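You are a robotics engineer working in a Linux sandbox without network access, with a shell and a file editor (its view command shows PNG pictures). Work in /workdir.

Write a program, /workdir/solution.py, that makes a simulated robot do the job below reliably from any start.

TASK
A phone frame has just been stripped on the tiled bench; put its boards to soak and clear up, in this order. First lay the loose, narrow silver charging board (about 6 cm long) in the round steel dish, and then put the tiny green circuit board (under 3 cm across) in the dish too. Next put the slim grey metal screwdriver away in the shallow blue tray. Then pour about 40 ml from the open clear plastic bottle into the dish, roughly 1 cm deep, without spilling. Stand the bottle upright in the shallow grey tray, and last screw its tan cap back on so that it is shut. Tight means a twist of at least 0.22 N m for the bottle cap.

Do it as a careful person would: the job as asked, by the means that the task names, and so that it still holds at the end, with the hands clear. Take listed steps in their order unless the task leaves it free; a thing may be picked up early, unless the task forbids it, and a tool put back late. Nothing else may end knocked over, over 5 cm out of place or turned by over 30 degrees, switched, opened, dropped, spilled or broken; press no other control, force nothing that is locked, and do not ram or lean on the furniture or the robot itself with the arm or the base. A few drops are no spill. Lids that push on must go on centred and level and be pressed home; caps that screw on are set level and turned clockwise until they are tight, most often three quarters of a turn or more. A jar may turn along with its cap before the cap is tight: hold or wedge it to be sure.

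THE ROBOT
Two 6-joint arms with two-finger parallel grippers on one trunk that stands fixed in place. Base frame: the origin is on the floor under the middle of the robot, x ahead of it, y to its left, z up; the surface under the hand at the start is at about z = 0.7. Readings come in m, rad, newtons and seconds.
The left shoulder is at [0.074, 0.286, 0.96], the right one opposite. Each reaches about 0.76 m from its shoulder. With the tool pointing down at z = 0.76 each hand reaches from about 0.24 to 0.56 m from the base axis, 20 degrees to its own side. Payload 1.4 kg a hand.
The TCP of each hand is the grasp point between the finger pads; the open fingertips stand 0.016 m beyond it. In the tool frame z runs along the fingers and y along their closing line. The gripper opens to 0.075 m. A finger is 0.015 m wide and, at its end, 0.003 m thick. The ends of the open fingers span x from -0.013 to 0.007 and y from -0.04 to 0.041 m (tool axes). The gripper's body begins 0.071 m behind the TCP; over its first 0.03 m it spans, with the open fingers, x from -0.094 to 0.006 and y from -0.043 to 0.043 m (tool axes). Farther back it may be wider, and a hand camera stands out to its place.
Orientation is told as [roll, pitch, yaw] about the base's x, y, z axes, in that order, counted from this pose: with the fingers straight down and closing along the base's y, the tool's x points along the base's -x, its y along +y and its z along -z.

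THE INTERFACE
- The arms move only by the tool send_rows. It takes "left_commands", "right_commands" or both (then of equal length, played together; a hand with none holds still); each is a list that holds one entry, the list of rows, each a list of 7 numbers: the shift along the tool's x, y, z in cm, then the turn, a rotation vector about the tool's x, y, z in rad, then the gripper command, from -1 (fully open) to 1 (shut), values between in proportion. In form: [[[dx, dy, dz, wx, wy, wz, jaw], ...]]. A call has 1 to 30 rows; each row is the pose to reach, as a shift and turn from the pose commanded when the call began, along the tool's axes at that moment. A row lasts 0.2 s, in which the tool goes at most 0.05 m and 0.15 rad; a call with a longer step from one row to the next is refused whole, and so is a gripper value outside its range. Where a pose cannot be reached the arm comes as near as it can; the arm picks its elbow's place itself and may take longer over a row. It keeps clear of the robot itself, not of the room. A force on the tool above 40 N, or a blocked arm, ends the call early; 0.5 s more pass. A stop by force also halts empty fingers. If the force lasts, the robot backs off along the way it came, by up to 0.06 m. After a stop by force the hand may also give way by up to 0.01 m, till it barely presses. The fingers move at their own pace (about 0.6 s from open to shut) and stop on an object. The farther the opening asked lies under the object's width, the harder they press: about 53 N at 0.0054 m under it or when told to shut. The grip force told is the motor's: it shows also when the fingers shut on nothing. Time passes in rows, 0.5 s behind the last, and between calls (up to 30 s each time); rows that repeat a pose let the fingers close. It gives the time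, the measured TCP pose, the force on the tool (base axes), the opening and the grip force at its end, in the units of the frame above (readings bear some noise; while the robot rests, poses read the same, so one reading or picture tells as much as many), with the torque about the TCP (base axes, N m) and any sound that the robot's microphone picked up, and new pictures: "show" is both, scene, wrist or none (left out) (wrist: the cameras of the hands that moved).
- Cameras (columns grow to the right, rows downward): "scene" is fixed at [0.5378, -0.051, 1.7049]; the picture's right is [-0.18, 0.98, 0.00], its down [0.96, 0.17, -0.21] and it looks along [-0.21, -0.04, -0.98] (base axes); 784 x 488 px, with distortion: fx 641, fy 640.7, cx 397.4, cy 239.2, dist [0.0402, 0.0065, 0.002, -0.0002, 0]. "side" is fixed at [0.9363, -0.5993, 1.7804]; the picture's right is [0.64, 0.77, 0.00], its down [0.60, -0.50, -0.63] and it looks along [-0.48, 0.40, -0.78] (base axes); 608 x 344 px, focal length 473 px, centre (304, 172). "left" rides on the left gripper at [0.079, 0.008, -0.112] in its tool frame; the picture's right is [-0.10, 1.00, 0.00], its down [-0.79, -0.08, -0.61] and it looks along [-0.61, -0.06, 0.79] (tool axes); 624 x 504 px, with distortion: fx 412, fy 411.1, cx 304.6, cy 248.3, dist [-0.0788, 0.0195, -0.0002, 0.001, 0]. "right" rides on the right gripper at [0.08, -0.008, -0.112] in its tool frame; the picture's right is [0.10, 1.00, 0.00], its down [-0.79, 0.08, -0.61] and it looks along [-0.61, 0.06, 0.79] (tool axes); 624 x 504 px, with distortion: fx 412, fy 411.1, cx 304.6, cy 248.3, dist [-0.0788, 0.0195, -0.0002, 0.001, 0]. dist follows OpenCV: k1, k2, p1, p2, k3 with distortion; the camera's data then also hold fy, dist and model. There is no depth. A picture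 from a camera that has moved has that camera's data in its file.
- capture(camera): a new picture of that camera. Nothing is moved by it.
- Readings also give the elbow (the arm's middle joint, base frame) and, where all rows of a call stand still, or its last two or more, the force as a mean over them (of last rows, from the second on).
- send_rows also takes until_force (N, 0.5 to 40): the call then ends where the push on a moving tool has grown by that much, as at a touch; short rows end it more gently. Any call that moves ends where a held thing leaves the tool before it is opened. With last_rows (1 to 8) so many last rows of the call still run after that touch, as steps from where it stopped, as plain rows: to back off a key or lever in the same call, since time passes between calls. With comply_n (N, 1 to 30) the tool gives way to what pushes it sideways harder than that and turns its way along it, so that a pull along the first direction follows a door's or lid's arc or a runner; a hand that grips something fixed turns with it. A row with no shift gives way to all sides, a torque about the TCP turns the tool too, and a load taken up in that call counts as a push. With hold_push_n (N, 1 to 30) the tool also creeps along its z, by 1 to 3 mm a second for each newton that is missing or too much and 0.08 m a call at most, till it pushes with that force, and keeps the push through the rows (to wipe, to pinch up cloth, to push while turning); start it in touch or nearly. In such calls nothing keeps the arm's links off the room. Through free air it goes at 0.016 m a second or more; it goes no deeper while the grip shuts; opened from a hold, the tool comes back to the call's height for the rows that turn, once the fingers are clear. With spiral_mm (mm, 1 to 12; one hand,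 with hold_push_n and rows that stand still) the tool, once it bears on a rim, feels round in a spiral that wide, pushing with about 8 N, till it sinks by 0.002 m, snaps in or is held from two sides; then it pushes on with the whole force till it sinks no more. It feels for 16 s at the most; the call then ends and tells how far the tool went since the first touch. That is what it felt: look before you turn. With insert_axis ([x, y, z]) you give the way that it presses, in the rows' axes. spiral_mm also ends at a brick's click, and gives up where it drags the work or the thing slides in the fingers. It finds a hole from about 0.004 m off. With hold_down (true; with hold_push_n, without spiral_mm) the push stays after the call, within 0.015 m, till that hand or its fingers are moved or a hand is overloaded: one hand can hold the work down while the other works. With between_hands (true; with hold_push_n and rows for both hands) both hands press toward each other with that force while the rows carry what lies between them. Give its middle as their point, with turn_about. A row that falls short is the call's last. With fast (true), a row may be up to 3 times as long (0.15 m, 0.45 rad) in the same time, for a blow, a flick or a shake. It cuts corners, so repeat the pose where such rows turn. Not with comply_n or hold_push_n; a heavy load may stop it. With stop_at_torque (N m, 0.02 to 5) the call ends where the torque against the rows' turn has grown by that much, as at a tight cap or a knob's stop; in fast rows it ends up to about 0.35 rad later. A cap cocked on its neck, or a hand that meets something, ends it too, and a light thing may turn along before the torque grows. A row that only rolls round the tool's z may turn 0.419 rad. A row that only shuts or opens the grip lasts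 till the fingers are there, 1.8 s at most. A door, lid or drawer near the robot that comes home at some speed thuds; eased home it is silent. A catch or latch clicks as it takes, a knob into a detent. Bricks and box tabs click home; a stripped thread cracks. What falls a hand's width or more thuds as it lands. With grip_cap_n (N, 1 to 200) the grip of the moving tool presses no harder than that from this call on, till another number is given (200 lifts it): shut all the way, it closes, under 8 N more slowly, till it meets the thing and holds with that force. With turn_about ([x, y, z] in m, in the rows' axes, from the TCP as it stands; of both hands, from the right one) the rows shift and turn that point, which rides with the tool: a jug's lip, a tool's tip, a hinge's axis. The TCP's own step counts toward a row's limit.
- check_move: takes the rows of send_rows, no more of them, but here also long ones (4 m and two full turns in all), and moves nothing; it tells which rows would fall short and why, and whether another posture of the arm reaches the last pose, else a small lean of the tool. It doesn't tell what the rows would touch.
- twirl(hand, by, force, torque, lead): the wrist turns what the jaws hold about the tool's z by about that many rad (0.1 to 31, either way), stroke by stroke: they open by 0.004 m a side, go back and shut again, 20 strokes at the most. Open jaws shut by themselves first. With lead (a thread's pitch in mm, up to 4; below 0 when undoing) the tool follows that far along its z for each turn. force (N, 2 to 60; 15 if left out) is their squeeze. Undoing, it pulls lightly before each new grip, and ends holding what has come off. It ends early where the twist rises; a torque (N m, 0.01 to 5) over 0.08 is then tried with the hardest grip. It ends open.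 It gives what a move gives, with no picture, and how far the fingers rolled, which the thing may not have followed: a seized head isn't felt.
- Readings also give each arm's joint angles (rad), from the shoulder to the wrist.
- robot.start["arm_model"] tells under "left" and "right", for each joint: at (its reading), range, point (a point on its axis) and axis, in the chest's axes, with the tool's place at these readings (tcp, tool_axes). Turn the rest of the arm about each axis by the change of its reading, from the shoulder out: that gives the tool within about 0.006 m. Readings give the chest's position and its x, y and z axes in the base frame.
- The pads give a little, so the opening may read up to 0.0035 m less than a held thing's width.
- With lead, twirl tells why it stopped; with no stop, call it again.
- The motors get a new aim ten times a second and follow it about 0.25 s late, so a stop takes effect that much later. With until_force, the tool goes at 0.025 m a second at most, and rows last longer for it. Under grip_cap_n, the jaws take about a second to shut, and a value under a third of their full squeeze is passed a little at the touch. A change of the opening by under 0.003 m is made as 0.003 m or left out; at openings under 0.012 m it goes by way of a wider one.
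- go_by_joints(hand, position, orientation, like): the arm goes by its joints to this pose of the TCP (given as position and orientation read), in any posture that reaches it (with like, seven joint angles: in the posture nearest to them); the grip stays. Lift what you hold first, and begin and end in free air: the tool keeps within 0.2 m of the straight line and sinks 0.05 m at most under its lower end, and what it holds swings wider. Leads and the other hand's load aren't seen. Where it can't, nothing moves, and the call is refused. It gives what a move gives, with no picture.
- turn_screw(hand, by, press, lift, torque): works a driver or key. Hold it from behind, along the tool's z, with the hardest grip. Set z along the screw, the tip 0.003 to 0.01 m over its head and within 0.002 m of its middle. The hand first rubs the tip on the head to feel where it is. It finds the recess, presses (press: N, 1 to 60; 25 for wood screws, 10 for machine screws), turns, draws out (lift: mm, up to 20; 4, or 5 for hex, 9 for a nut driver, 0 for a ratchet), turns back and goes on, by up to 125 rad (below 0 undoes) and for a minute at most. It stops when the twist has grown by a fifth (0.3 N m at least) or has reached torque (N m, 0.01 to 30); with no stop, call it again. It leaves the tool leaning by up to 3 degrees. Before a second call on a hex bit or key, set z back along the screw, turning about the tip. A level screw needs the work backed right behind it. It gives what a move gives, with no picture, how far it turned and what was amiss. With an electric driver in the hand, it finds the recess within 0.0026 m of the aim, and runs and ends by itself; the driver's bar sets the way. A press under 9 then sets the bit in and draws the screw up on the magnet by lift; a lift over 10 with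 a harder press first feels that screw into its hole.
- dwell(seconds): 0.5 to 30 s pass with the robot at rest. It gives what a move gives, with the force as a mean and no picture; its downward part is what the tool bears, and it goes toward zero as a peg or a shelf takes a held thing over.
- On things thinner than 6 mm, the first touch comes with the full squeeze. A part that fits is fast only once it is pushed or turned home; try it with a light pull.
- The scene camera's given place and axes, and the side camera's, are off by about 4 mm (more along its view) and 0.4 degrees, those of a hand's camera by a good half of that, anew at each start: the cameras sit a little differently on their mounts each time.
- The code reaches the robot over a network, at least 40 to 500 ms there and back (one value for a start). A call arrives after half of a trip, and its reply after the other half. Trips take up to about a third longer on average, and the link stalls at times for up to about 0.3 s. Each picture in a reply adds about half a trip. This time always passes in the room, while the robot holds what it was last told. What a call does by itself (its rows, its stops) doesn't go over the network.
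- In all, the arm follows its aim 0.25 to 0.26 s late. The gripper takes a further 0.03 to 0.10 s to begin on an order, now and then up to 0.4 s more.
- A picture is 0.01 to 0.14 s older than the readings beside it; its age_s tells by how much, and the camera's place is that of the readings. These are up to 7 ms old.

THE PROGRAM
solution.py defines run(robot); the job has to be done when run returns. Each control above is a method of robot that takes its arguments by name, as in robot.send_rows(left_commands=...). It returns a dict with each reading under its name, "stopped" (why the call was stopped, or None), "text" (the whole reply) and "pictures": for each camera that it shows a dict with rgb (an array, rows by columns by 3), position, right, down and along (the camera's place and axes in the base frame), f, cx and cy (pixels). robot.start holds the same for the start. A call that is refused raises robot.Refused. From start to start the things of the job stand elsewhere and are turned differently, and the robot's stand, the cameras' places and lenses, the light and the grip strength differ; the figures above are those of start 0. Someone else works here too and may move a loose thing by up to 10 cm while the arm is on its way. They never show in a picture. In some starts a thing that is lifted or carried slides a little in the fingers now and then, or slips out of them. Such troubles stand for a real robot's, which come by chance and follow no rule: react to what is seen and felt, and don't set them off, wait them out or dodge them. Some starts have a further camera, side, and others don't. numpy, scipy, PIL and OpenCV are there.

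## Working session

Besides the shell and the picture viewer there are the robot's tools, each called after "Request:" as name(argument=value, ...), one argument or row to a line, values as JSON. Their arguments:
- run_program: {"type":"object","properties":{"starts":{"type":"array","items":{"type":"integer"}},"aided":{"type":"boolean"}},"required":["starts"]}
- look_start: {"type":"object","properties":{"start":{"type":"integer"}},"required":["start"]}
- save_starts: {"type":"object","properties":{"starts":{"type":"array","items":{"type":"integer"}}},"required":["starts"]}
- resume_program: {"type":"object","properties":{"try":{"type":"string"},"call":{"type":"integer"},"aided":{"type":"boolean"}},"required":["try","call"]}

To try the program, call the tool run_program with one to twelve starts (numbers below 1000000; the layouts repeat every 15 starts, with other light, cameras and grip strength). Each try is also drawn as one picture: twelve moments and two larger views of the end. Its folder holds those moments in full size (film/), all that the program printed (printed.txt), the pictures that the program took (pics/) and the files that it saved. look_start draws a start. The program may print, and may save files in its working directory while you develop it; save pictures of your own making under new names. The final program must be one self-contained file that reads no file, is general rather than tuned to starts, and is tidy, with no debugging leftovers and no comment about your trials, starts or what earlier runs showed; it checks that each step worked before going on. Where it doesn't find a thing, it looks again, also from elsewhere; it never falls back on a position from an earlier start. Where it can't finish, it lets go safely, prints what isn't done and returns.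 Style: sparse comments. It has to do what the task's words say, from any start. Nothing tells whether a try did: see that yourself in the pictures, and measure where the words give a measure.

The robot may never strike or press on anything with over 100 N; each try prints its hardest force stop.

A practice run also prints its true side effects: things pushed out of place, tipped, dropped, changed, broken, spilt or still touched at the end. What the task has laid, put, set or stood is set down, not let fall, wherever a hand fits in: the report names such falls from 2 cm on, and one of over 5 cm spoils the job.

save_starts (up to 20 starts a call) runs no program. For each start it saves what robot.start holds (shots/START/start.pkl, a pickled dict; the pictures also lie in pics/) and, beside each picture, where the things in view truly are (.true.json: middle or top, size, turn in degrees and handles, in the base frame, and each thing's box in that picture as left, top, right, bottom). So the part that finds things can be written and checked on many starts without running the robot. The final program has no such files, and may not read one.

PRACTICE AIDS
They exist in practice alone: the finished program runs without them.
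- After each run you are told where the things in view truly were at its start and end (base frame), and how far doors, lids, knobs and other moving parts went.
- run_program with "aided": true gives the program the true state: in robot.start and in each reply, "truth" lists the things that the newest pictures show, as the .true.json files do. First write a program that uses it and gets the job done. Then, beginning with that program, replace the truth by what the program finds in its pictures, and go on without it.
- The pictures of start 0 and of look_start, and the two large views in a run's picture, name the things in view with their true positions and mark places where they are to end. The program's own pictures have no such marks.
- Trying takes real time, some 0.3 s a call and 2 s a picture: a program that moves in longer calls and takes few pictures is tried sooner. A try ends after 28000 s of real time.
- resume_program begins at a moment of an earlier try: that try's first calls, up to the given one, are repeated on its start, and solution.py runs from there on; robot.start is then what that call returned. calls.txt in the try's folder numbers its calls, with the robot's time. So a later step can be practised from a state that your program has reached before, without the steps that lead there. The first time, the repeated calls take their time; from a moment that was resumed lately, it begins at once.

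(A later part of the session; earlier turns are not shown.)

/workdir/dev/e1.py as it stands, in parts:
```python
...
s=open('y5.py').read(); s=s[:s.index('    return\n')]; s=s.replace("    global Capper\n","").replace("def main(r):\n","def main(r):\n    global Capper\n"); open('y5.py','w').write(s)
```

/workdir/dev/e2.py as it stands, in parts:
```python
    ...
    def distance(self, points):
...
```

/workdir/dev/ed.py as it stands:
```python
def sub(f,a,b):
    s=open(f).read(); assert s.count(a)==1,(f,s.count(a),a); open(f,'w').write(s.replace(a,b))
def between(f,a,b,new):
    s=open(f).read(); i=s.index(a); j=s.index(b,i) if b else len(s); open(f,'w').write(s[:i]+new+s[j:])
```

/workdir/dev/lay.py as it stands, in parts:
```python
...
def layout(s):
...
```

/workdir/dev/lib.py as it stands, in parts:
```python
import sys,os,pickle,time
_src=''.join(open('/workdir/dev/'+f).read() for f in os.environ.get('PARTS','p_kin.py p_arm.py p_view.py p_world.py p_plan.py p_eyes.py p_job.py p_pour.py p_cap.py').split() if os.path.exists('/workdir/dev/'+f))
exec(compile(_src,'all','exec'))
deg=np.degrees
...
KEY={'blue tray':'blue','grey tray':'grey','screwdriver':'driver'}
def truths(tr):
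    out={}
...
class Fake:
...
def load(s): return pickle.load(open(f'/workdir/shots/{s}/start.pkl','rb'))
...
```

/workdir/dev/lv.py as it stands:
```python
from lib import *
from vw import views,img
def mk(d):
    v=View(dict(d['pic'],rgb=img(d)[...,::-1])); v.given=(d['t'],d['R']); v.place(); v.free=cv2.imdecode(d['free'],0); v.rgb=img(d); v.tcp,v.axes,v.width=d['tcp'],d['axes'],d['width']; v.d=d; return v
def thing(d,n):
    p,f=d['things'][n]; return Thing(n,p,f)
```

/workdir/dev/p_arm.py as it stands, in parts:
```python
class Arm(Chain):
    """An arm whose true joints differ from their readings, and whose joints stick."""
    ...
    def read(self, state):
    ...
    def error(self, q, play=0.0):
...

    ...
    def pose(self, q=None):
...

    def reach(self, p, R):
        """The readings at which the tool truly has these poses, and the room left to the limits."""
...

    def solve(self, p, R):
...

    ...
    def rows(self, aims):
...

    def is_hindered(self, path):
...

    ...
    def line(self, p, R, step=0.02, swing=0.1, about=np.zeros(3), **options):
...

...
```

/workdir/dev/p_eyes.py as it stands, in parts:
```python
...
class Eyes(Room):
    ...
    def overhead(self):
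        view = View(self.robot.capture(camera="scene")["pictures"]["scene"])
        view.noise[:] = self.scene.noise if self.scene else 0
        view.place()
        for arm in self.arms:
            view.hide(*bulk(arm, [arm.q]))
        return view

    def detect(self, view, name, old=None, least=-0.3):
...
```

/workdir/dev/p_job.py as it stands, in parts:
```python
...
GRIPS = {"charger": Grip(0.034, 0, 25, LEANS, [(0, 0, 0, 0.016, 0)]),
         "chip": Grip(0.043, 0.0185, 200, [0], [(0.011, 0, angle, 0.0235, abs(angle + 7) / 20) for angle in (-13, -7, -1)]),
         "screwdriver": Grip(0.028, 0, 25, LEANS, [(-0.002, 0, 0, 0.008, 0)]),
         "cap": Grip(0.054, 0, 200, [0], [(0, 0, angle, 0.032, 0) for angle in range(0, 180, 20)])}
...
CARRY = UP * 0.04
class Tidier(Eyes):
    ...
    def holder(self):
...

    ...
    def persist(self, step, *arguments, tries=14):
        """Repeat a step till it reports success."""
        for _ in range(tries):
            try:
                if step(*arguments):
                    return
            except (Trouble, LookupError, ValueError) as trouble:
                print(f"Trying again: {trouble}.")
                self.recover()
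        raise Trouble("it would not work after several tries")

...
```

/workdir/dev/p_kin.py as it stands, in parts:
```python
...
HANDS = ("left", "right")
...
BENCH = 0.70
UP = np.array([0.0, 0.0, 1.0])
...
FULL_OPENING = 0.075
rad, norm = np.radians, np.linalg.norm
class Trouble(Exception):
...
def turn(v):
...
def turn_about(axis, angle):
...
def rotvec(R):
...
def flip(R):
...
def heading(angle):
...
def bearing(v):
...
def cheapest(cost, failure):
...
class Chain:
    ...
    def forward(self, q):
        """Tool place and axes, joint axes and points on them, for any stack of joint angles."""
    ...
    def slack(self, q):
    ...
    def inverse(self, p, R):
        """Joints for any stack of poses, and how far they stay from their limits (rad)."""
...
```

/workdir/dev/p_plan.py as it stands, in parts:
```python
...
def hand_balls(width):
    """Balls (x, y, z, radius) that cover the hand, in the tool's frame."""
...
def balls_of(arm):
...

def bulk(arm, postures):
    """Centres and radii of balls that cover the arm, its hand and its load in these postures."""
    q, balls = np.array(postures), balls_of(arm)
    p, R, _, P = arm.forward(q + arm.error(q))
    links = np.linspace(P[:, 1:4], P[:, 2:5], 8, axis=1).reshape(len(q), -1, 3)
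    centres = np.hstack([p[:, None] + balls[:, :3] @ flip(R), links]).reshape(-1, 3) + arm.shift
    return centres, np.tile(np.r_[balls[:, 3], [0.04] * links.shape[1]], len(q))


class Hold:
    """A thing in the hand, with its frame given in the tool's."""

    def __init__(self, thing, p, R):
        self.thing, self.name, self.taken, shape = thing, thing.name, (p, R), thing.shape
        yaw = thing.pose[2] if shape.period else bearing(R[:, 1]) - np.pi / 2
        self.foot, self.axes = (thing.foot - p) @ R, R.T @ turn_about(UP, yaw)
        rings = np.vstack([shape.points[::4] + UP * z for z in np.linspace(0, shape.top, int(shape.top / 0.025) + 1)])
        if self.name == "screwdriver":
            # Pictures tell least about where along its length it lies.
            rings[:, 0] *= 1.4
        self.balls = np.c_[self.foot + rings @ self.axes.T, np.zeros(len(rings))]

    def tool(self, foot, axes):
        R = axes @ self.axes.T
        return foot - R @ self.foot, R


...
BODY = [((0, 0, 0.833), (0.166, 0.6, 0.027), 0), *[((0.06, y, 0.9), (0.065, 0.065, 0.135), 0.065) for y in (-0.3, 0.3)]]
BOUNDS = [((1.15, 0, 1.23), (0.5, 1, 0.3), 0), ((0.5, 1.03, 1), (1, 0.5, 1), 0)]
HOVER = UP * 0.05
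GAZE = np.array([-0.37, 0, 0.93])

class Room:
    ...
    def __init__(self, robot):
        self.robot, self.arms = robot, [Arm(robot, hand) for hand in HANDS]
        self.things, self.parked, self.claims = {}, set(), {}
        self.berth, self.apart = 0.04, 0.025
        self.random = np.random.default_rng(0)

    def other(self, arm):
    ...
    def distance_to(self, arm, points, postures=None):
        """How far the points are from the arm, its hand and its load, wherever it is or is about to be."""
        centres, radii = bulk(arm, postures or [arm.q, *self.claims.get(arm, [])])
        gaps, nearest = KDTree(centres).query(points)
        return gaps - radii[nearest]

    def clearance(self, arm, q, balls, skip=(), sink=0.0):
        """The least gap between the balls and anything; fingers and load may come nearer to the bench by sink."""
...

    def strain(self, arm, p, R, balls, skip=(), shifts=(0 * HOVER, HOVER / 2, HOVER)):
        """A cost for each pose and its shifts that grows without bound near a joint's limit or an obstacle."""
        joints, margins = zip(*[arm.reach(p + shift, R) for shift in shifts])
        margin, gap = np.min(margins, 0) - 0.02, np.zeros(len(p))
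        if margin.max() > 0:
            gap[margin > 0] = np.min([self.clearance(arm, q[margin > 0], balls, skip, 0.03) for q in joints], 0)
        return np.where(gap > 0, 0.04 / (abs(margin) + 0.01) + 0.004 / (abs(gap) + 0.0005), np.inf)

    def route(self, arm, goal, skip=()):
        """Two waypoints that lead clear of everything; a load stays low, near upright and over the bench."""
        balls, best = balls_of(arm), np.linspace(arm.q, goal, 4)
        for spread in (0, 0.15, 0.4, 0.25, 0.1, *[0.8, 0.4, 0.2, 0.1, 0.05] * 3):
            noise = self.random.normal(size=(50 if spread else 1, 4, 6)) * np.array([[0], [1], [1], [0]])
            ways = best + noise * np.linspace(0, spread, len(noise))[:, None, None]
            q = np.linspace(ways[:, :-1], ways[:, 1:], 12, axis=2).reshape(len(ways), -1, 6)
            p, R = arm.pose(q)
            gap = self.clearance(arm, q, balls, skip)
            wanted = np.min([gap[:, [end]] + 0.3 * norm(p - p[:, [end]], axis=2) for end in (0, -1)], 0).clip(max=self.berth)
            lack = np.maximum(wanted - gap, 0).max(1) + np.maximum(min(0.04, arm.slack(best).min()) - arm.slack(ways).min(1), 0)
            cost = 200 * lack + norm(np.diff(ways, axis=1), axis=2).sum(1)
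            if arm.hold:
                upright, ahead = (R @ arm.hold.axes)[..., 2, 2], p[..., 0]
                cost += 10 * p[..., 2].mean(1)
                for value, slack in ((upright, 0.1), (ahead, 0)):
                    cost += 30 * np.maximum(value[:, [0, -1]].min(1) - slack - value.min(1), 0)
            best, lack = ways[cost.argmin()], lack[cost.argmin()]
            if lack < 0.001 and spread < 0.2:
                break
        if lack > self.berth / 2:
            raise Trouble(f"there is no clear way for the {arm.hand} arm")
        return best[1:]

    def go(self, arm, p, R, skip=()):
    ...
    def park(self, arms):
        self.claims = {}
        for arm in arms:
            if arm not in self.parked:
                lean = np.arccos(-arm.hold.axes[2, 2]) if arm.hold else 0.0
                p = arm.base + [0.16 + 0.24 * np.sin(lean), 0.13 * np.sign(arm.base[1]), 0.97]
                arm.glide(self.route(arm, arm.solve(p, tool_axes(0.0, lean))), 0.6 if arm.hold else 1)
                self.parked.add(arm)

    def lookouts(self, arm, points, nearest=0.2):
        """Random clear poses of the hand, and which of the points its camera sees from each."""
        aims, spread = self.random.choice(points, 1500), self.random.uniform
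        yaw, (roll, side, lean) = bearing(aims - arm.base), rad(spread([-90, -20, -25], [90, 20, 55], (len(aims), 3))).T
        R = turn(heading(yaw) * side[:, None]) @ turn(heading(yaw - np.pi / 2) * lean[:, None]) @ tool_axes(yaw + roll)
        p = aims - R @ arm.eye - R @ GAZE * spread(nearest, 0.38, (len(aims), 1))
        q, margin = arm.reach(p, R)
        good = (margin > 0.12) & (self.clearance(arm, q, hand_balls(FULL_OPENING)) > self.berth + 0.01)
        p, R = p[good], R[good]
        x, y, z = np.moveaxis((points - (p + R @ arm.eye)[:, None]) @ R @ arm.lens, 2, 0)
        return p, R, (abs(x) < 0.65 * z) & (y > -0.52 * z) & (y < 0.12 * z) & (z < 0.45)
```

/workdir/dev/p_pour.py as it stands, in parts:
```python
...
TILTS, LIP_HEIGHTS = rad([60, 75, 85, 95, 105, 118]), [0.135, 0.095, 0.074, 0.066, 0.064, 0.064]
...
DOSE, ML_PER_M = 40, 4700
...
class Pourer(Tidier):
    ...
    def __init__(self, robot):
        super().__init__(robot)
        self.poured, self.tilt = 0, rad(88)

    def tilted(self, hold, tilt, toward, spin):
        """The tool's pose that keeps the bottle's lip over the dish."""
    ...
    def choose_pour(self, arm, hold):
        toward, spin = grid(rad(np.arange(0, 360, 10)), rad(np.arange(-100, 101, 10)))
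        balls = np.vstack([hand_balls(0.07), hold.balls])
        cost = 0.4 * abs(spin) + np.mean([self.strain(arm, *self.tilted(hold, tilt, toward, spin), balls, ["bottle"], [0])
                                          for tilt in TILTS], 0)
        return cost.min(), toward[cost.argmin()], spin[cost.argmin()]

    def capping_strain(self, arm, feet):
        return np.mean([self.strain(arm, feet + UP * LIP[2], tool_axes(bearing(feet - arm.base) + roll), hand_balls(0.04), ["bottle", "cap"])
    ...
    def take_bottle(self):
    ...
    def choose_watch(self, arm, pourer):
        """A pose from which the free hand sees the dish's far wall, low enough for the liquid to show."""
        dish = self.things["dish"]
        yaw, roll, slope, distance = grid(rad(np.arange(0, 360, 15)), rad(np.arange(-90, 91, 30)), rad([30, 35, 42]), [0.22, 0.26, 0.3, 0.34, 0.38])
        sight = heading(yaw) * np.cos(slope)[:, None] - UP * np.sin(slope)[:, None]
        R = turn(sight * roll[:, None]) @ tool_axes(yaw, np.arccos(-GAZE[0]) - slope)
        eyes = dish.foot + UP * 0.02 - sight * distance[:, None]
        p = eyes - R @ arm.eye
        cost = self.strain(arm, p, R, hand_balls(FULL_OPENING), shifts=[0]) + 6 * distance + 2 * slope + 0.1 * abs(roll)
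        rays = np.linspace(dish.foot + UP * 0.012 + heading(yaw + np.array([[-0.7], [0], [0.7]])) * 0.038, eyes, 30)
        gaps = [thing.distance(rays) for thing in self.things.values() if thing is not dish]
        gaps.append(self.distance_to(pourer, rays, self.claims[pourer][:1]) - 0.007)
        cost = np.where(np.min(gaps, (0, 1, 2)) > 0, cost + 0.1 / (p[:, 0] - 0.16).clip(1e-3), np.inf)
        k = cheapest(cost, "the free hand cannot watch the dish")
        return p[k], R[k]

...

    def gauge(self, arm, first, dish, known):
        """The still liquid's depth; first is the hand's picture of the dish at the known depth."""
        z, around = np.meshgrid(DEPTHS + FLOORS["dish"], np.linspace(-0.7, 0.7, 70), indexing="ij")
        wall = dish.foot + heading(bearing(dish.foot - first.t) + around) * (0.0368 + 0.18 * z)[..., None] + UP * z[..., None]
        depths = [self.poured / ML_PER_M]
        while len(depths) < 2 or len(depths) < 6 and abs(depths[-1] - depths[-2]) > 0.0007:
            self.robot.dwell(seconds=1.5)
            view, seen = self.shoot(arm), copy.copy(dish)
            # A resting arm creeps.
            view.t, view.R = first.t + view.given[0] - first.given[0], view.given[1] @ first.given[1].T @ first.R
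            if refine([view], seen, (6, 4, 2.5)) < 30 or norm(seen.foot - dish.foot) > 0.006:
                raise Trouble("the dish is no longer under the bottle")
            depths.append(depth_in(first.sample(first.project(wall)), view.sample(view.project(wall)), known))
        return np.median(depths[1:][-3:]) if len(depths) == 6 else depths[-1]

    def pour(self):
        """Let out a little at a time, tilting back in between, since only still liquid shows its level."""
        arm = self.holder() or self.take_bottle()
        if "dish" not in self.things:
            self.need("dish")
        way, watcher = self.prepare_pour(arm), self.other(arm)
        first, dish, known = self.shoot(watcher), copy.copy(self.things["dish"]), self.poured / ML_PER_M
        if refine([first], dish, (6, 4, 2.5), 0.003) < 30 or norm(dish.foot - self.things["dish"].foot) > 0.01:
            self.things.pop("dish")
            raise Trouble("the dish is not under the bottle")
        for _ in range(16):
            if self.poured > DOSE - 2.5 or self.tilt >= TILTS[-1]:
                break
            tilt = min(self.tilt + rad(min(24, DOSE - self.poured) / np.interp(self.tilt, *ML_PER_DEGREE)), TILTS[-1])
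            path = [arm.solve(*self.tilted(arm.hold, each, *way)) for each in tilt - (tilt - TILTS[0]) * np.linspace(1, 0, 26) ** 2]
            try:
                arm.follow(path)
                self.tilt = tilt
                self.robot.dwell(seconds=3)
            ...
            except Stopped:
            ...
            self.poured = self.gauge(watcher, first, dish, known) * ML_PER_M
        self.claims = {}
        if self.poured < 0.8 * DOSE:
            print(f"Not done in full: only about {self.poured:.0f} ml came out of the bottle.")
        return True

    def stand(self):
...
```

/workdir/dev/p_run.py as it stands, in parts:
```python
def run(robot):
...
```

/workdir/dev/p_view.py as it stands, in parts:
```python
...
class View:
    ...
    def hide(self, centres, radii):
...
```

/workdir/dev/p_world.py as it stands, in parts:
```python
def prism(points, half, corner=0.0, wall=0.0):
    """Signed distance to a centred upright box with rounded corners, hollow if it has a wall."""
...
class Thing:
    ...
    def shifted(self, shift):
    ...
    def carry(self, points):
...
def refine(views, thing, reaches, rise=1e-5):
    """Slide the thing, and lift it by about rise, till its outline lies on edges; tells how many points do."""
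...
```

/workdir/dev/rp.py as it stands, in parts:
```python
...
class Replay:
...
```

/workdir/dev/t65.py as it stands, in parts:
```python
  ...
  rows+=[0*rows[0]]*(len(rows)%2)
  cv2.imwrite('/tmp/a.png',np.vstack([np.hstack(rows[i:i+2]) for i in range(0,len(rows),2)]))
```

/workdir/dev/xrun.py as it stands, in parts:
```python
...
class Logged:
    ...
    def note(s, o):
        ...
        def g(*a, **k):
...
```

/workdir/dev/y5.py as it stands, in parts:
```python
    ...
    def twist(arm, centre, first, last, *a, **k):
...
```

```bash
cd /workdir/dev; python - <<'E'
from ed import *
between('p_plan.py','def bulk(arm, postures):','class Hold:','''def bulk(arm, q, balls):
    """Centres and radii of the hand's balls and of those that cover the arm, for any stack of postures."""
    p, R, _, P = arm.forward(q + arm.error(q))
    links = np.linspace(P[..., 1:4, :], P[..., 2:5, :], 8, axis=-2).reshape(q.shape[:-1] + (24, 3))
    return np.concatenate([p[..., None, :] + balls[:, :3] @ flip(R), links], -2) + arm.shift, np.r_[balls[:, 3], [0.04] * 24]


''')
sub('p_plan.py','''        self.things, self.parked, self.claims = {}, set(), {}
        self.berth, self.apart = 0.04, 0.025
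''','''        self.things, self.parked, self.claims, self.berth = {}, set(), {}, 0.04
''')
sub('p_plan.py','HOVER = UP * 0.05\n','ARMS_APART = 0.025\nHOVER = UP * 0.05\n')
between('p_plan.py','        centres, radii = bulk(arm, postures or','    def strain(','''        centres, radii = bulk(arm, np.array(postures or [arm.q, *self.claims.get(arm, [])]), balls_of(arm))
        gaps, nearest = KDTree(centres.reshape(-1, 3)).query(points)
        return gaps - radii[nearest % len(radii)]

    def gaps(self, arm, q, balls, skip=(), sink=0.0):
        """The gap between the balls and each obstacle; fingers and load may come nearer to the bench by sink."""
        centres, as_read = (p[..., None, :] + balls[:, :3] @ flip(R) for p, R in (arm.pose(q), arm.forward(q)[:2]))
        gaps = [centres[..., 2] - BENCH + sink * (balls[:, 3] < 0.012)]
        gaps += [prism(points - centre, *size) for points, boxes in ((as_read, BODY), (centres, BOUNDS)) for centre, *size in boxes]
        gaps += [thing.distance(centres) for name, thing in self.things.items() if name not in skip]
        gaps = [(gap - balls[:, 3]).min(-1) for gap in gaps]
        if self.other(arm) not in self.parked:
            centres, radii = bulk(arm, q, balls)
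            gaps.append((self.distance_to(self.other(arm), centres) - radii).min(-1) - ARMS_APART)
        return np.array(gaps)

''')
sub('p_plan.py','np.min([self.clearance(arm, q[margin > 0], balls, skip, 0.03) for q in joints], 0)','np.min([self.gaps(arm, q[margin > 0], balls, skip, 0.03) for q in joints], (0, 1))')
between('p_plan.py','            gap = self.clearance(arm, q, balls, skip)','            cost = 200','''            gaps = self.gaps(arm, q, balls, skip)
            wanted = np.min([gaps[..., [end]] + 0.3 * norm(p - p[:, [end]], axis=2) for end in (0, -1)], 0).clip(max=self.berth)
            lack = np.maximum(wanted - gaps, 0).max((0, 2)) + np.maximum(min(0.04, arm.slack(best).min()) - arm.slack(ways).min(1), 0)
''')
sub('p_plan.py','self.clearance(arm, q, hand_balls(FULL_OPENING)) >','self.gaps(arm, q, hand_balls(FULL_OPENING)).min(0) >')
sub('p_plan.py','''        for arm in arms:
            if arm not in self.parked:''','''        for arm in sorted(arms, key=lambda arm: bool(arm.hold)):
            if arm not in self.parked:''')
sub('p_eyes.py','view.hide(*bulk(arm, [arm.q]))','view.hide(*bulk(arm, arm.q, balls_of(arm)))')
sub('p_job.py','''        for arm in self.arms:
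            if arm in self.parked:
                continue
''','''        self.claims = {}
        for arm in self.arms:
            if arm in self.parked:
                continue
''')
sub('p_pour.py','self.poured, self.tilt = 0, rad(88)','self.poured, self.tilt, self.viewpoints = 0, rad(88), []')
sub('p_pour.py','''        cost = 0.4 * abs(spin) + np.mean([self.strain(arm, *self.tilted(hold, tilt, toward, spin), balls, ["bottle"], [0])
                                          for tilt in TILTS], 0)
''','''        cost = 0.4 * abs(spin)
        for tilt in TILTS:
            shifts = [0, CARRY] if tilt == TILTS[0] else [0]
            cost += self.strain(arm, *self.tilted(hold, tilt, toward, spin), balls, ["bottle"], shifts) / len(TILTS)
''')
between('p_pour.py','        gaps.append(self.distance_to(pourer, rays','    def gauge(','''        gaps.append(self.distance_to(pourer, rays, [pourer.q, self.claims[pourer][0]]) - 0.007)
        cost = np.where(np.min(gaps, (0, 1, 2)) > 0, cost + 0.1 / (p[:, 0] - 0.16).clip(1e-3), np.inf)
        k = cheapest(cost + sum(2 * (norm(eyes - tried, axis=1) < 0.07) for tried in self.viewpoints), "the free hand cannot watch the dish")
        self.viewpoints.append(eyes[k])
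        return p[k], R[k]

    def sight_dish(self, arm):
        """A picture of the dish, and its place in it."""
        view, dish = self.shoot(arm), copy.copy(self.things["dish"])
        if refine([view], dish, (6, 4, 2.5), 0.003) < 30 or norm(dish.foot - self.things["dish"].foot) > 0.012:
            del self.things["dish"]
            raise Trouble("the dish is not under the bottle")
        return view, dish

    def prepare_pour(self, arm):
        """Bring both hands into place, so far apart that the robot will not halt them with the bottle tilted."""
        watcher = self.other(arm)
        self.park([watcher])
        cost, *way = self.choose_pour(arm, arm.hold)
        cheapest(cost, "the dish is out of the bottle's reach")
        poses = [self.tilted(arm.hold, tilt, *way) for tilt in TILTS]
        self.go(arm, poses[0][0] + CARRY, poses[0][1])
        self.claims, watcher.jaw = {arm: [arm.solve(*pose) for pose in poses]}, -1.0
        self.go(watcher, *self.choose_watch(watcher, arm))
        nearer = watcher.pose()[0] - self.sight_dish(watcher)[1].foot
        if arm.is_hindered([arm.solve(p + nearer / norm(nearer) * 0.015, R) for p, R in poses]):
            raise Trouble("the hands are too close together at the dish")
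        arm.line(*poses[0], step=0.008)
        return way

''')
between('p_pour.py','        first, dish, known = self.shoot(watcher)','        for _ in range(16)','''        (first, dish), known = self.sight_dish(watcher), self.poured / ML_PER_M
''')
sub('p_pour.py','''        self.claims = {}
        if self.poured < 0.8''','''        p, R = self.tilted(arm.hold, TILTS[0], *way)
        arm.line(p + CARRY, R, step=0.008)
        if self.poured < 0.8''')
sub('p_pour.py','''        arm = self.holder() or self.take_bottle()
        for _ in range(2):''','''        arm = self.holder() or self.take_bottle()
        self.park([self.other(arm)])
        for _ in range(2):''')
E
grep -n "clearance\|\.apart" p_*.py
cat > sim.py <<'E'
from lib import *
import types
L=[layout(s) for s in range(15)]
def fixed(tr,s):
    if s%15: tr['blue']=np.r_[tr['cap'][:2]+[.18,.2],-np.pi/2]
    tr['phone']=np.r_[tr['cap'][:2]+[.26,-.04],-np.pi/2]; tr['can']=np.r_[tr['cap'][:2]+[.226,.414],0]; return tr
def ok(T,n,front,gap=.006):
    t=T[n]; P=t.carry(t.shape.points)
    if P[:,0].min()<front-.002: return False
    for m,o in T.items():
        if m==n: continue
        sh=o.shape; loc=(P-o.foot)@turn_about(UP,o.pose[2])
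        if prism(loc,[*sh.outline.max(0),1],.01 if sh.period else sh.radius).min()<gap: return False
        loc=(o.carry(sh.points)-t.foot)@turn_about(UP,t.pose[2])
        if prism(loc,[*t.shape.outline.max(0),1],.01 if t.shape.period else t.shape.radius).min()<gap: return False
    return True
def make(seed):
    rng=np.random.default_rng(seed); s=seed%15; tr=fixed({k:v.copy() for k,v in L[s].items()},s); T={n:Thing(n,p) for n,p in truths(tr).items()}; front=tr['cap'][0]-.1
    if seed>=15:
        base={n:T[n] for n in ('cap','phone','can','blue tray')}
        while True:
            T=dict(base)
            for n in ('dish','grey tray','bottle','charger','chip','screwdriver'):
                for _ in range(100):
                    a,b=rng.choice(15,2); k=KEY.get(n,n); f=rng.uniform(-.1,1.1); rel=(L[a][k][:2]-L[a]['cap'][:2])*f+(1-f)*(L[b][k][:2]-L[b]['cap'][:2])
                    T[n]=Thing(n,np.r_[tr['cap'][:2]+rel+rng.normal(size=2)*.008,rng.uniform(-np.pi,np.pi)])
                    if ok(T,n,front,.012): break
                else: break
            else: break
        if os.environ.get('MOVE') and seed%2:
            n=rng.choice(os.environ['MOVE'].split(',')); old=T[n]
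            for _ in range(50):
                T[n]=old.shifted(heading(rng.uniform(0,7))*rng.uniform(.06,.1))
                if ok(T,n,front+.01,.012): break
            else: T[n]=old
    return T,front
class Sim(Capper):
    def shoot(s,arm): return None
    def overhead(s): return types.SimpleNamespace(free=0,scores=lambda n,*a:(np.zeros(1),s.T[n].pose[None]))
    def calibrate(s): s.berth=.04; s.survey(); s.berth=.015; return True
    def survey(s):
        s.park(s.arms)
        for n,t in s.T.items():
            if n not in s.finished and not any(a.hold and a.hold.name==n for a in s.arms): s.things[n]=copy.copy(t)
    def look(s,arm,n): s.things[n]=copy.copy(s.T[n]); return s.things[n]
    def interior(s,h): return 0
    def lies_in(s,n,h):
        if n in s.released: s.T.pop(n); return True
    def look_at_bottle(s,v,sp): return s.things['bottle'].foot
    def look_across(s,v): pass
    def sight_cap(s,a): pass
    def sight_dish(s,a): return None,s.things['dish']
    def gauge(s,*a): return (s.poured+20)/ML_PER_M
    def resists(s,arm,top,a,b): s.twist(arm,top,a,b); return True
    def set_down(s,arm,p,R):
        h=arm.hold; M=R@h.axes; s.T[h.name]=Thing(h.name,np.r_[(p+R@h.foot)[:2],bearing(M[:,0])]); super().set_down(arm,p,R)
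    def stand(s):
        o=super().stand(); s.T['bottle']=s.things['bottle']; return o
    def drag(s,n,h):
        s.note.append('drag '+n); s.trail=[]; super().drag(n,h); s.T[n]=s.T[n].shifted((s.trail[-2]-s.trail[-3])*[1,1,0])
    def waysides(s,h): s.note.append('wayside') if 'wayside' not in s.note else 0; return super().waysides(h)
    def choose_watch(s,a,b):
        o=super().choose_watch(a,b); d=s.viewpoints[-1]-s.things['dish'].foot-UP*.02; s.info='%s watch d %.2f slope %.0f'%(b.hand,norm(d),deg(np.arcsin(d[2]/norm(d)))); return o
def play(seed):
    st=load(seed%20); rob=Fake(st); rob.dwell=lambda **k:0; J=Sim(rob); J.T,J.front=make(seed); J.note=[]; J.trail=[]; J.info=''; low={}
    for a in J.arms:
        a.state=dict(a.state)
        def follow(path,push=0.,a=a,**k):
            q=np.array(path); who=sys._getframe(1).f_code.co_name; top=sys._getframe(2).f_code.co_name
            if who=='glide' or top in('prepare_pour','pour') or who=='pour':
                b=balls_of(a); c,rr=bulk(a,q,b); g={n:(t.distance(c)-rr).min() for n,t in J.things.items()}; g['bench']=(c[...,2]-BENCH-rr).min()
                g['arm']=(J.distance_to(J.other(a),c,[J.other(a).q])-rr).min()
                for n,v in g.items():
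                    if v<(.003 if n!='arm' else .005): low[n,J.step,top]=min(low.get((n,J.step,top),1),round(v*1e3))
            if len(q)>1 and who!='glide':
                p,R=a.forward(np.vstack([a.q,q]))[:2]
                if norm(np.diff(p,axis=0),axis=1).max()>.048 or norm(rotvec(R[1:]@flip(R[:-1])),axis=1).max()>.148: J.note.append('long row '+who+' '+top)
            a.q=q[-1].copy(); a.aim=a.q.copy(); a.state[a.hand+'_grip_width']=a.width if a.hold or a.jaw>0.3 else (1-a.jaw)/2*.075; J.trail.append(a.pose()[0])
            if who=='twist' and k=={} and push==8: a.q=a.solve(a.pose()[0]-UP*.004,a.pose()[1])
        def grip(w,rows=3,a=a,**k):
            a.jaw=float(np.clip(1-2*w/.075,-1,1)); who=sys._getframe(1); n=who.f_locals.get('name') if who.f_code.co_name=='pick' else None
            if n: w=GRIPS[n].spots[0][3]
            elif w==0: w={'clasp':.069,'tighten':.031}.get(who.f_code.co_name,0)
            a.state[a.hand+'_grip_width']=w; a.state[a.hand+'_grasp_force']=20
        a.follow,a.grip,a.is_hindered=follow,grip,lambda p:False
    G=globals(); G['print']=lambda *a:J.note.append(a[0][:70]); G['Capper']=lambda r:J
    pers=J.persist
    def persist(step,*a): J.step=step.__name__+''.join(a[:1]); return pers(step,*a,tries=8)
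    J.persist=persist; exec(open('p_run.py').read(),G); t=time.time(); run(rob); G['print']=__import__('builtins').print
    return J,low,time.time()-t
if __name__=='__main__':
    for seed in eval(sys.argv[1]):
        J,low,t=play(seed); N=collections.Counter(J.note)
        if N or low or os.environ.get('ALL'): print(seed,'%.0fs'%t,J.info,dict(N),low,flush=True)
E
(ALL=1 OMP_NUM_THREADS=1 timeout 550 python sim.py "range(0,15,2)" > /tmp/s0.txt 2>&1 &  ALL=1 OMP_NUM_THREADS=1 timeout 550 python sim.py "range(1,15,2)" > /tmp/s1.txt 2>&1; wait); cat /tmp/s0.txt /tmp/s1.txt | cut -c1-330
```

```text
0 3s right watch d 0.30 slope 35 {} {}
2 3s right watch d 0.38 slope 30 {} {}
4 3s right watch d 0.34 slope 30 {} {}
6 4s right watch d 0.38 slope 30 {} {}
8 4s right watch d 0.38 slope 30 {'wayside': 1, 'drag charger': 1} {}
10 3s right watch d 0.30 slope 30 {} {}
12 4s right watch d 0.34 slope 30 {'wayside': 1, 'drag chip': 1} {}
14 3s right watch d 0.34 slope 30 {} {}
1 3s right watch d 0.34 slope 30 {} {}
3 3s right watch d 0.34 slope 30 {} {}
5 3s right watch d 0.38 slope 30 {} {}
7 4s left watch d 0.38 slope 30 {} {}
9 3s right watch d 0.38 slope 30 {} {}
11 5s right watch d 0.34 slope 30 {'wayside': 1, 'drag chip': 1} {}
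13 5s right watch d 0.34 slope 30 {} {}
```

```bash
cd /workdir/dev; cat > t71.py <<'E'
from rp import *
for run_ in sorted(glob.glob('/workdir/runs/04[478]*')+glob.glob('/workdir/runs/05[256]*')):
    if not os.path.exists(run_+'/start.pkl'): continue
    r=Replay(os.path.basename(run_))
    A={h:Arm(r,h) for h in HANDS}
    for i,(n,k,o) in enumerate(r.C):
        if n=='check_move':
            h='left' if 'left_commands' in k else 'right'; w='right' if h=='left' else 'left'
            st=[oo for nn,kk,oo in r.C[:i] if nn=='send_rows'][-1]
            for a in A.values(): a.read(st)
            v=[d for m,d in r.V.items() if m<=i][-1]; dish=np.r_[v['things']['dish'][0][:2],.72] if 'dish' in v['things'] else None
            d=v['t']-dish
            p0,R0=A[h].forward(A[h].q)[:2]; rows=np.array(k[h+'_commands'][0]); Q=A[h].inverse(p0+rows[:,:3]@R0.T/100,R0@turn(rows[:,3:6]))[0]
            c1,r1=bulk(A[h],Q,hand_balls(.069)); c2,r2=bulk(A[w],A[w].q,hand_balls(.075))
            G=norm(c1[:,:,None]-c2,axis=3)-r1[:,None]-r2; n=len(r2)-24
            ij=np.unravel_index(G.argmin(),G.shape)
            print(run_[-12:],h,'d %.2f slope %.0f'%(norm(d),deg(np.arcsin(d[2]/norm(d)))),'gap hh %.0f h-l %.0f l-h %.0f l-l %.0f'%tuple(1e3*x.min() for x in(G[:,:n,:n],G[:,:n,n:],G[:,n:,:n],G[:,n:,n:])),ij[1:],o['text'][:0],'HINDERED '+o['text'].split('short by')[1][:8] if 'other arm' in o['text'] else '')
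E
OMP_NUM_THREADS=1 timeout 500 python t71.py 2>&1 | sed 's/np.int64//g'
```

```text
044_start210 right d 0.38 slope 30 gap hh 34 h-l 117 l-h 38 l-l 119 ((4), (5))  
044_start212 right d 0.34 slope 30 gap hh 23 h-l 115 l-h 21 l-l 86 ((80), (7))  HINDERED  0.006 m
044_start212 right d 0.38 slope 30 gap hh 60 h-l 156 l-h 39 l-l 141 ((80), (21))  
044_start217 left d 0.38 slope 30 gap hh 14 h-l 136 l-h 21 l-l 124 ((4), (40))  
047_start228 right d 0.34 slope 30 gap hh 53 h-l 145 l-h 65 l-l 131 ((0), (5))  
047_start229 right d 0.34 slope 30 gap hh 64 h-l 151 l-h 71 l-l 142 ((20), (5))  
047_start230 right d 0.38 slope 30 gap hh 69 h-l 164 l-h 52 l-l 149 ((80), (21))  
047_start236 right d 0.38 slope 30 gap hh 49 h-l 166 l-h 93 l-l 171 ((0), (45))  
047_start237 right d 0.34 slope 30 gap hh 45 h-l 127 l-h 34 l-l 98 ((80), (7))  
048_start231 right d 0.30 slope 30 gap hh 25 h-l 76 l-h 47 l-l 18 ((68), (80))  
048_start234 right d 0.30 slope 30 gap hh 24 h-l 96 l-h 58 l-l 40 ((17), (6))  
048_start235 right d 0.30 slope 30 gap hh 35 h-l 125 l-h 64 l-l 114 ((22), (21))  
048_start238 right d 0.30 slope 30 gap hh 36 h-l 101 l-h 43 l-l 24 ((68), (79))  
048_start239 right d 0.34 slope 30 gap hh 63 h-l 159 l-h 27 l-l 140 ((80), (27))  HINDERED  0.011 m
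048_start239 right d 0.38 slope 30 gap hh 67 h-l 174 l-h 43 l-l 166 ((80), (21))  
052_start242 right d 0.34 slope 30 gap hh 22 h-l 111 l-h 19 l-l 84 ((80), (7))  HINDERED  0.008 m
052_start242 right d 0.38 slope 30 gap hh 85 h-l 182 l-h 78 l-l 149 ((80), (7))  
052_start248 right d 0.30 slope 30 gap hh 28 h-l 130 l-h 63 l-l 129 ((26), (21))  
052_start250 right d 0.30 slope 30 gap hh 32 h-l 122 l-h 62 l-l 113 ((22), (21))  
052_start251 right d 0.34 slope 30 gap hh 46 h-l 159 l-h 63 l-l 64 ((17), (22))  
055_start240 right d 0.30 slope 35 gap hh 27 h-l 159 l-h 53 l-l 44 ((2), (26))  
055_start241 right d 0.34 slope 30 gap hh 42 h-l 130 l-h 41 l-l 103 ((80), (7))  
055_start243 right d 0.38 slope 30 gap hh 44 h-l 145 l-h 88 l-l 150 ((0), (51))  
055_start245 right d 0.38 slope 30 gap hh 58 h-l 151 l-h 39 l-l 137 ((80), (21))  
055_start246 right d 0.38 slope 30 gap hh 70 h-l 168 l-h 58 l-l 160 ((80), (33))  
055_start278 right d 0.30 slope 30 gap hh 34 h-l 136 l-h 64 l-l 133 ((26), (21))  
056_start247 left d 0.22 slope 30 gap hh -42 h-l 33 l-h -50 l-l 14 ((80), (11))  HINDERED  0.006 m
056_start249 right d 0.30 slope 30 gap hh 27 h-l 97 l-h 55 l-l 36 ((17), (6))  
056_start252 right d 0.34 slope 30 gap hh 47 h-l 129 l-h 36 l-l 101 ((80), (7))  
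056_start253 right d 0.30 slope 30 gap hh 36 h-l 99 l-h 49 l-l 29 ((68), (80))  
056_start254 right d 0.30 slope 30 gap hh 25 h-l 115 l-h 31 l-l 94 ((20), (51))  
056_start259 right d 0.34 slope 30 gap hh 66 h-l 153 l-h 70 l-l 142 ((20), (5))  
```

```bash
cd /workdir/dev; export MOVE=dish,bottle,cap,charger,chip,screwdriver,"grey tray","blue tray"; (OMP_NUM_THREADS=1 timeout 560 python sim.py "range(15,135)" > /tmp/s0.txt 2>&1 &  OMP_NUM_THREADS=1 timeout 560 python sim.py "range(135,255)" > /tmp/s1.txt 2>&1; wait); cat /tmp/s0.txt /tmp/s1.txt | grep -v "{'wayside': 1, 'drag [a-z]*': [12]} {}\|{'wayside': 1} {}" | sed 's/Trying again: //g; s/ watch d//; s/slope//' | cut -c1-300; tail -qn1 /tmp/s0.txt /tmp/s1.txt | cut -c1-20
```

```text
the hands cannot get at bottle and cap together.
the hands cannot get at bottle and cap together.
the hands cannot get at bottle and cap together.
the hands cannot get at bottle and cap together.
the hands cannot get at bottle and cap together.
the hands cannot get at bottle and cap together.
the hands cannot get at bottle and cap together.
the hands cannot get at bottle and cap together.
15 4s right 0.38  30 {'Stopping: it would not work after several tries. Not done: tightening ': 1} {}
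the grey tray is out of the bottle's reach.
the grey tray is out of the bottle's reach.
the grey tray is out of the bottle's reach.
the grey tray is out of the bottle's reach.
the grey tray is out of the bottle's reach.
the grey tray is out of the bottle's reach.
the grey tray is out of the bottle's reach.
the grey tray is out of the bottle's reach.
37 4s left 0.34  30 {'wayside': 1, 'drag chip': 1, 'Stopping: it would not work after several tries. Not done: standing th': 1} {}
no hand can get at the bottle.
no hand can get at the bottle.
no hand can get at the bottle.
no hand can get at the bottle.
no hand can get at the bottle.
no hand can get at the bottle.
no hand can get at the bottle.
no hand can get at the bottle.
41 1s  {'Stopping: it would not work after several tries. Not done: pouring 40 ': 1} {}
the grey tray is out of the bottle's reach.
the grey tray is out of the bottle's reach.
the grey tray is out of the bottle's reach.
the grey tray is out of the bottle's reach.
the grey tray is out of the bottle's reach.
the grey tray is out of the bottle's reach.
the grey tray is out of the bottle's reach.
the grey tray is out of the bottle's reach.
52 4s left 0.34  30 {'wayside': 1, 'Stopping: it would not work after several tries. Not done: standing th': 1} {}
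no hand can get at the bottle.
no hand can get at the bottle.
no hand can get at the bottle.
no hand can get at the bottle.
no hand can get at the bottle.
no hand can get at the bottle.
no hand can get at the bottle.
no hand can get at the bottle.
81 6s  {'wayside': 1, 'drag chip': 1, 'Stopping: it would not work after several tries. Not done: pouring 40 ': 1} {}
the grey tray is out of the bottle's reach.
the grey tray is out of the bottle's reach.
the grey tray is out of the bottle's reach.
the grey tray is out of the bottle's reach.
the grey tray is out of the bottle's reach.
the grey tray is out of the bottle's reach.
the grey tray is out of the bottle's reach.
the grey tray is out of the bottle's reach.
83 3s left 0.38  30 {'Stopping: it would not work after several tries. Not done: standing th': 1} {}
the grey tray is out of the bottle's reach.
the grey tray is out of the bottle's reach.
the grey tray is out of the bottle's reach.
the grey tray is out of the bottle's reach.
the grey tray is out of the bottle's reach.
the grey tray is out of the bottle's reach.
the grey tray is out of the bottle's reach.
the grey tray is out of the bottle's reach.
85 3s left 0.38  30 {'Stopping: it would not work after several tries. Not done: standing th': 1} {}
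the grey tray is out of the bottle's reach.
the grey tray is out of the bottle's reach.
the grey tray is out of the bottle's reach.
the grey tray is out of the bottle's reach.
the grey tray is out of the bottle's reach.
the grey tray is out of the bottle's reach.
the grey tray is out of the bottle's reach.
the grey tray is out of the bottle's reach.
87 4s left 0.34  30 {'wayside': 1, 'Stopping: it would not work after several tries. Not done: standing th': 1} {}
the grey tray is out of the bottle's reach.
the grey tray is out of the bottle's reach.
the grey tray is out of the bottle's reach.
the grey tray is out of the bottle's reach.
the grey tray is out of the bottle's reach.
the grey tray is out of the bottle's reach.
the grey tray is out of the bottle's reach.
the grey tray is out of the bottle's reach.
98 3s left 0.38  30 {'Stopping: it would not work after several tries. Not done: standing th': 1} {}
there is no clear way for the right arm.
the grey tray is out of the bottle's reach.
the grey tray is out of the bottle's reach.
the grey tray is out of the bottle's reach.
the grey tray is out of the bottle's reach.
the grey tray is out of the bottle's reach.
the grey tray is out of the bottle's reach.
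the grey tray is out of the bottle's reach.
the grey tray is out of the bottle's reach.
109 4s left 0.34  30 {'Stopping: it would not work after several tries. Not done: standing th': 1} {}
the grey tray is out of the bottle's reach.
the grey tray is out of the bottle's reach.
the grey tray is out of the bottle's reach.
the grey tray is out of the bottle's reach.
the grey tray is out of the bottle's reach.
the grey tray is out of the bottle's reach.
the grey tray is out of the bottle's reach.
the grey tray is out of the bottle's reach.
115 4s left 0.38  30 {'wayside': 1, 'drag chip': 1, 'Stopping: it would not work after several tries. Not done: standing th': 1} {}
the grey tray is out of the bottle's reach.
the grey tray is out of the bottle's reach.
the grey tray is out of the bottle's reach.
the grey tray is out of the bottle's reach.
the grey tray is out of the bottle's reach.
the grey tray is out of the bottle's reach.
the grey tray is out of the bottle's reach.
the grey tray is out of the bottle's reach.
121 4s left 0.34  30 {'wayside': 1, 'drag chip': 1, 'Stopping: it would not work after several tries. Not done: standing th': 1} {}
no hand can get at the bottle.
no hand can get at the bottle.
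no hand can get at the bottle.
no hand can get at the bottle.
no hand can get at the bottle.
no hand can get at the bottle.
no hand can get at the bottle.
no hand can get at the bottle.
146 1s  {'Stopping: it would not work after several tries. Not done: pouring 40 ': 1} {}
there is no clear way for the right arm.
there is no clear way for the right arm.
there is no clear way for the right arm.
there is no clear way for the right arm.
there is no clear way for the right arm.
there is no clear way for the right arm.
there is no clear way for the right arm.
there is no clear way for the right arm.
161 24s  {'Stopping: it would not work after several tries. Not done: pouring 40 ': 1} {}
the grey tray is out of the bottle's reach.
the grey tray is out of the bottle's reach.
the grey tray is out of the bottle's reach.
the grey tray is out of the bottle's reach.
the grey tray is out of the bottle's reach.
the grey tray is out of the bottle's reach.
the grey tray is out of the bottle's reach.
the grey tray is out of the bottle's reach.
184 3s left 0.38  30 {'Stopping: it would not work after several tries. Not done: standing th': 1} {}
no hand can get at the bottle.
no hand can get at the bottle.
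no hand can get at the bottle.
no hand can get at the bottle.
no hand can get at the bottle.
no hand can get at the bottle.
no hand can get at the bottle.
no hand can get at the bottle.
191 4s  {'Stopping: it would not work after several tries. Not done: pouring 40 ': 1} {}
the grey tray is out of the bottle's reach.
the grey tray is out of the bottle's reach.
the grey tray is out of the bottle's reach.
the grey tray is out of the bottle's reach.
the grey tray is out of the bottle's reach.
the grey tray is out of the bottle's reach.
the grey tray is out of the bottle's reach.
the grey tray is out of the bottle's reach.
199 4s left 0.38  30 {'Stopping: it would not work after several tries. Not done: standing th': 1} {}
the grey tray is out of the bottle's reach.
the grey tray is out of the bottle's reach.
the grey tray is out of the bottle's reach.
the grey tray is out of the bottle's reach.
the grey tray is out of the bottle's reach.
the grey tray is out of the bottle's reach.
the grey tray is out of the bottle's reach.
the grey tray is out of the bottle's reach.
205 5s left 0.34  30 {'Stopping: it would not work after several tries. Not done: standing th': 1} {}
no hand can get at the bottle.
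no hand can get at the bottle.
no hand can get at the bottle.
no hand can get at the bottle.
no hand can get at the bottle.
no hand can get at the bottle.
no hand can get at the bottle.
no hand can get at the bottle.
231 3s  {'Stopping: it would not work after several tries. Not done: pouring 40 ': 1} {}
251 3s  {'wayside': 1, 'drag chip': 1, 'Stopping: it would not work after several tries. Not done: putting the': 1} {}
132 4s right watch d
253 3s right watch d
```

```bash
cd /workdir/dev; python - <<'E'
from ed import *
sub('p_plan.py','''        gaps = [(gap - balls[:, 3]).min(-1) for gap in gaps]
        if self.other(arm) not in self.parked:
            centres, radii = bulk(arm, q, balls)
            gaps.append((self.distance_to(self.other(arm), centres) - radii).min(-1) - ARMS_APART)
        return np.array(gaps)
''','''        return (np.array(gaps) - balls[:, 3]).min(-1)

    def gap_between_arms(self, arm, q, balls):
        centres, radii = bulk(arm, q, balls)
        return (self.distance_to(self.other(arm), centres) - radii).min(-1) - 0.025
''')
sub('p_plan.py','ARMS_APART = 0.025\n','')
sub('p_plan.py','''            gaps = self.gaps(arm, q, balls, skip)
''','''            gaps = self.gaps(arm, q, balls, skip)
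            if self.other(arm) not in self.parked:
                gaps = np.r_[gaps, [self.gap_between_arms(arm, q, balls)]]
''')
sub('p_pour.py','''        rays = np.linspace(dish.foot''','''        free = np.isfinite(cost)
        apart = self.gap_between_arms(arm, arm.reach(p[free], R[free])[0], hand_balls(FULL_OPENING))
        cost[free] += np.where(apart > 0, 0.003 / (abs(apart) + 0.0005), np.inf)
        rays = np.linspace(dish.foot''')
sub('p_pour.py','''        self.park([self.other(arm)])
        for _ in range(2):''','''        for _ in range(2):''')
sub('p_pour.py','''        self.park([watcher])
        cost, *way''','''        cost, *way''')
sub('p_pour.py','''        arm.line(p + CARRY, R, step=0.008)
        if self.poured''','''        arm.line(p + CARRY, R, step=0.008)
        self.claims = {}
        if self.poured''')
sub('sim.py',"G=globals(); G['print']=lambda *a:J.note.append(a[0][:70]);","import lib; lib.print=lambda *a:J.note.append(a[0][14:70]); G=globals(); G['print']=lambda *a:J.note.append('STOP '+a[0][58:90]);")
sub('sim.py',"run(rob); G['print']","run(rob); del lib.print; G['print']")
E
cat > sr.sh <<'E'
#!/bin/bash
export MOVE=${MOVE-dish,bottle,cap,charger,chip,screwdriver,grey tray,blue tray}; m=$(( ($1+$2)/2 ))
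(OMP_NUM_THREADS=1 timeout 570 python sim.py "range($1,$m)" > /tmp/s0.txt 2>&1 &  OMP_NUM_THREADS=1 timeout 570 python sim.py "range($m,$2)" > /tmp/s1.txt 2>&1; wait); cat /tmp/s0.txt /tmp/s1.txt | grep -v "{'wayside': 1, 'drag [a-z]*': [12]} {}\|{'wayside': 1} {}" | sed "s/ watch d//; s/slope//; s/'wayside': 1, //" | cut -c1-300; tail -qn1 /tmp/s0.txt /tmp/s1.txt | cut -c1-20
E
chmod +x sr.sh; ./sr.sh 15 255
```

```text
15 3s right 0.38  30 {'the hands cannot get at bottle and cap together.': 8, 'STOP  tightening the cap.': 1} {}
41 1s  {'no hand can get at the bottle.': 8, 'STOP  pouring 40 ml into the dish; st': 1} {}
81 9s  {'drag chip': 1, 'no hand can get at the bottle.': 8, 'STOP  pouring 40 ml into the dish; st': 1} {}
105 9s right 0.38  30 {'there is no clear way for the right arm.': 1} {}
146 1s  {'no hand can get at the bottle.': 8, 'STOP  pouring 40 ml into the dish; st': 1} {}
161 25s  {'there is no clear way for the right arm.': 8, 'STOP  pouring 40 ml into the dish; st': 1} {}
191 5s  {'no hand can get at the bottle.': 8, 'STOP  pouring 40 ml into the dish; st': 1} {}
231 4s  {'no hand can get at the bottle.': 8, 'STOP  pouring 40 ml into the dish; st': 1} {}
251 3s  {'drag chip': 1, 'STOP  putting the small board in the ': 1} {}
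132 5s right watch d
253 4s right watch d
```

```bash
cd /workdir/dev; cat > t72.py <<'E'
from sim import *
ims=[]
def draw(T,front,title):
    im=np.full((330,420,3),235,np.uint8); px=lambda P:np.int32(np.c_[(.52-P[:,1])*400,(.82-P[:,0])*400])
    cv2.line(im,px(np.array([[front,.6]]))[0],px(np.array([[front,-.6]]))[0],(0,0,0))
    for n,t in T.items():
        cv2.polylines(im,[px(t.carry(t.shape.points))],True,{'bottle':(0,0,255),'dish':(0,130,0),'blue tray':(255,0,0)}.get(n,(60,60,60)),1+(n=='bottle'))
    for y in(-.3,.3): cv2.circle(im,px(np.array([[.06,y]]))[0],26,(0,0,0))
    cv2.putText(im,title,(5,15),0,.5,(0,0,0)); return im
for seed in eval(sys.argv[1]):
    T,front=make(seed); ims.append(draw(T,front,str(seed))); print(seed,{n:t.pose[:2].round(2) for n,t in T.items() if n in('bottle','dish','grey tray','chip')})
ims+=[ims[0]*0]*(-len(ims)%3)
cv2.imwrite('/tmp/a.png',np.vstack([np.hstack(ims[i:i+3]) for i in range(0,len(ims),3)]))
E
export MOVE=dish,bottle,cap,charger,chip,screwdriver,"grey tray","blue tray"; python t72.py "[15,41,81,146,161,191,231,251,105]" | sed 's/array//g'; python - <<'E'
from sim import *
for k in ('bottle','dish','grey'): print(k,[tuple(l[k][:2].round(2).tolist()) for l in L])
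E
```

```text
15 {'dish': ([ 0.5 , -0.07]), 'grey tray': ([ 0.47, -0.42]), 'bottle': ([ 0.64, -0.3 ]), 'chip': ([0.31, 0.05])}
41 {'dish': ([ 0.56, -0.01]), 'grey tray': ([ 0.47, -0.26]), 'bottle': ([ 0.82, -0.33]), 'chip': ([0.42, 0.28])}
81 {'dish': ([ 0.51, -0.01]), 'grey tray': ([ 0.55, -0.16]), 'bottle': ([ 0.61, -0.29]), 'chip': ([0.31, 0.18])}
146 {'dish': ([ 0.55, -0.01]), 'grey tray': ([ 0.5 , -0.24]), 'bottle': ([ 0.78, -0.27]), 'chip': ([0.37, 0.18])}
161 {'dish': ([ 0.59, -0.03]), 'grey tray': ([ 0.49, -0.25]), 'bottle': ([ 0.72, -0.21]), 'chip': ([0.4, 0.2])}
191 {'dish': ([0.58, 0.02]), 'grey tray': ([ 0.55, -0.13]), 'bottle': ([ 0.7 , -0.33]), 'chip': ([0.41, 0.17])}
231 {'dish': ([0.53, 0.07]), 'grey tray': ([ 0.51, -0.13]), 'bottle': ([ 0.72, -0.27]), 'chip': ([0.35, 0.29])}
251 {'dish': ([ 0.59, -0.05]), 'grey tray': ([ 0.52, -0.21]), 'bottle': ([ 0.69, -0.23]), 'chip': ([0.36, 0.13])}
105 {'dish': ([ 0.51, -0.06]), 'grey tray': ([ 0.47, -0.24]), 'bottle': ([ 0.68, -0.4 ]), 'chip': ([0.36, 0.08])}
bottle [(0.61, -0.29), (0.56, -0.2), (0.59, -0.18), (0.59, -0.24), (0.59, -0.18), (0.63, -0.36), (0.67, -0.28), (0.53, -0.16), (0.6, -0.24), (0.54, -0.34), (0.66, -0.19), (0.64, -0.27), (0.5, -0.28), (0.63, -0.31), (0.69, -0.18)]
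dish [(0.53, -0.13), (0.42, 0.03), (0.44, -0.01), (0.48, 0.01), (0.45, 0.09), (0.44, -0.01), (0.52, -0.01), (0.44, -0.01), (0.49, 0.07), (0.45, -0.01), (0.49, 0.1), (0.53, -0.01), (0.4, 0.0), (0.5, -0.06), (0.48, 0.02)]
grey [(0.36, -0.3), (0.37, -0.21), (0.41, -0.23), (0.34, -0.18), (0.38, -0.13), (0.36, -0.26), (0.43, -0.21), (0.26, -0.16), (0.35, -0.11), (0.38, -0.23), (0.38, -0.05), (0.44, -0.3), (0.3, -0.16), (0.43, -0.29), (0.33, -0.25)]
```

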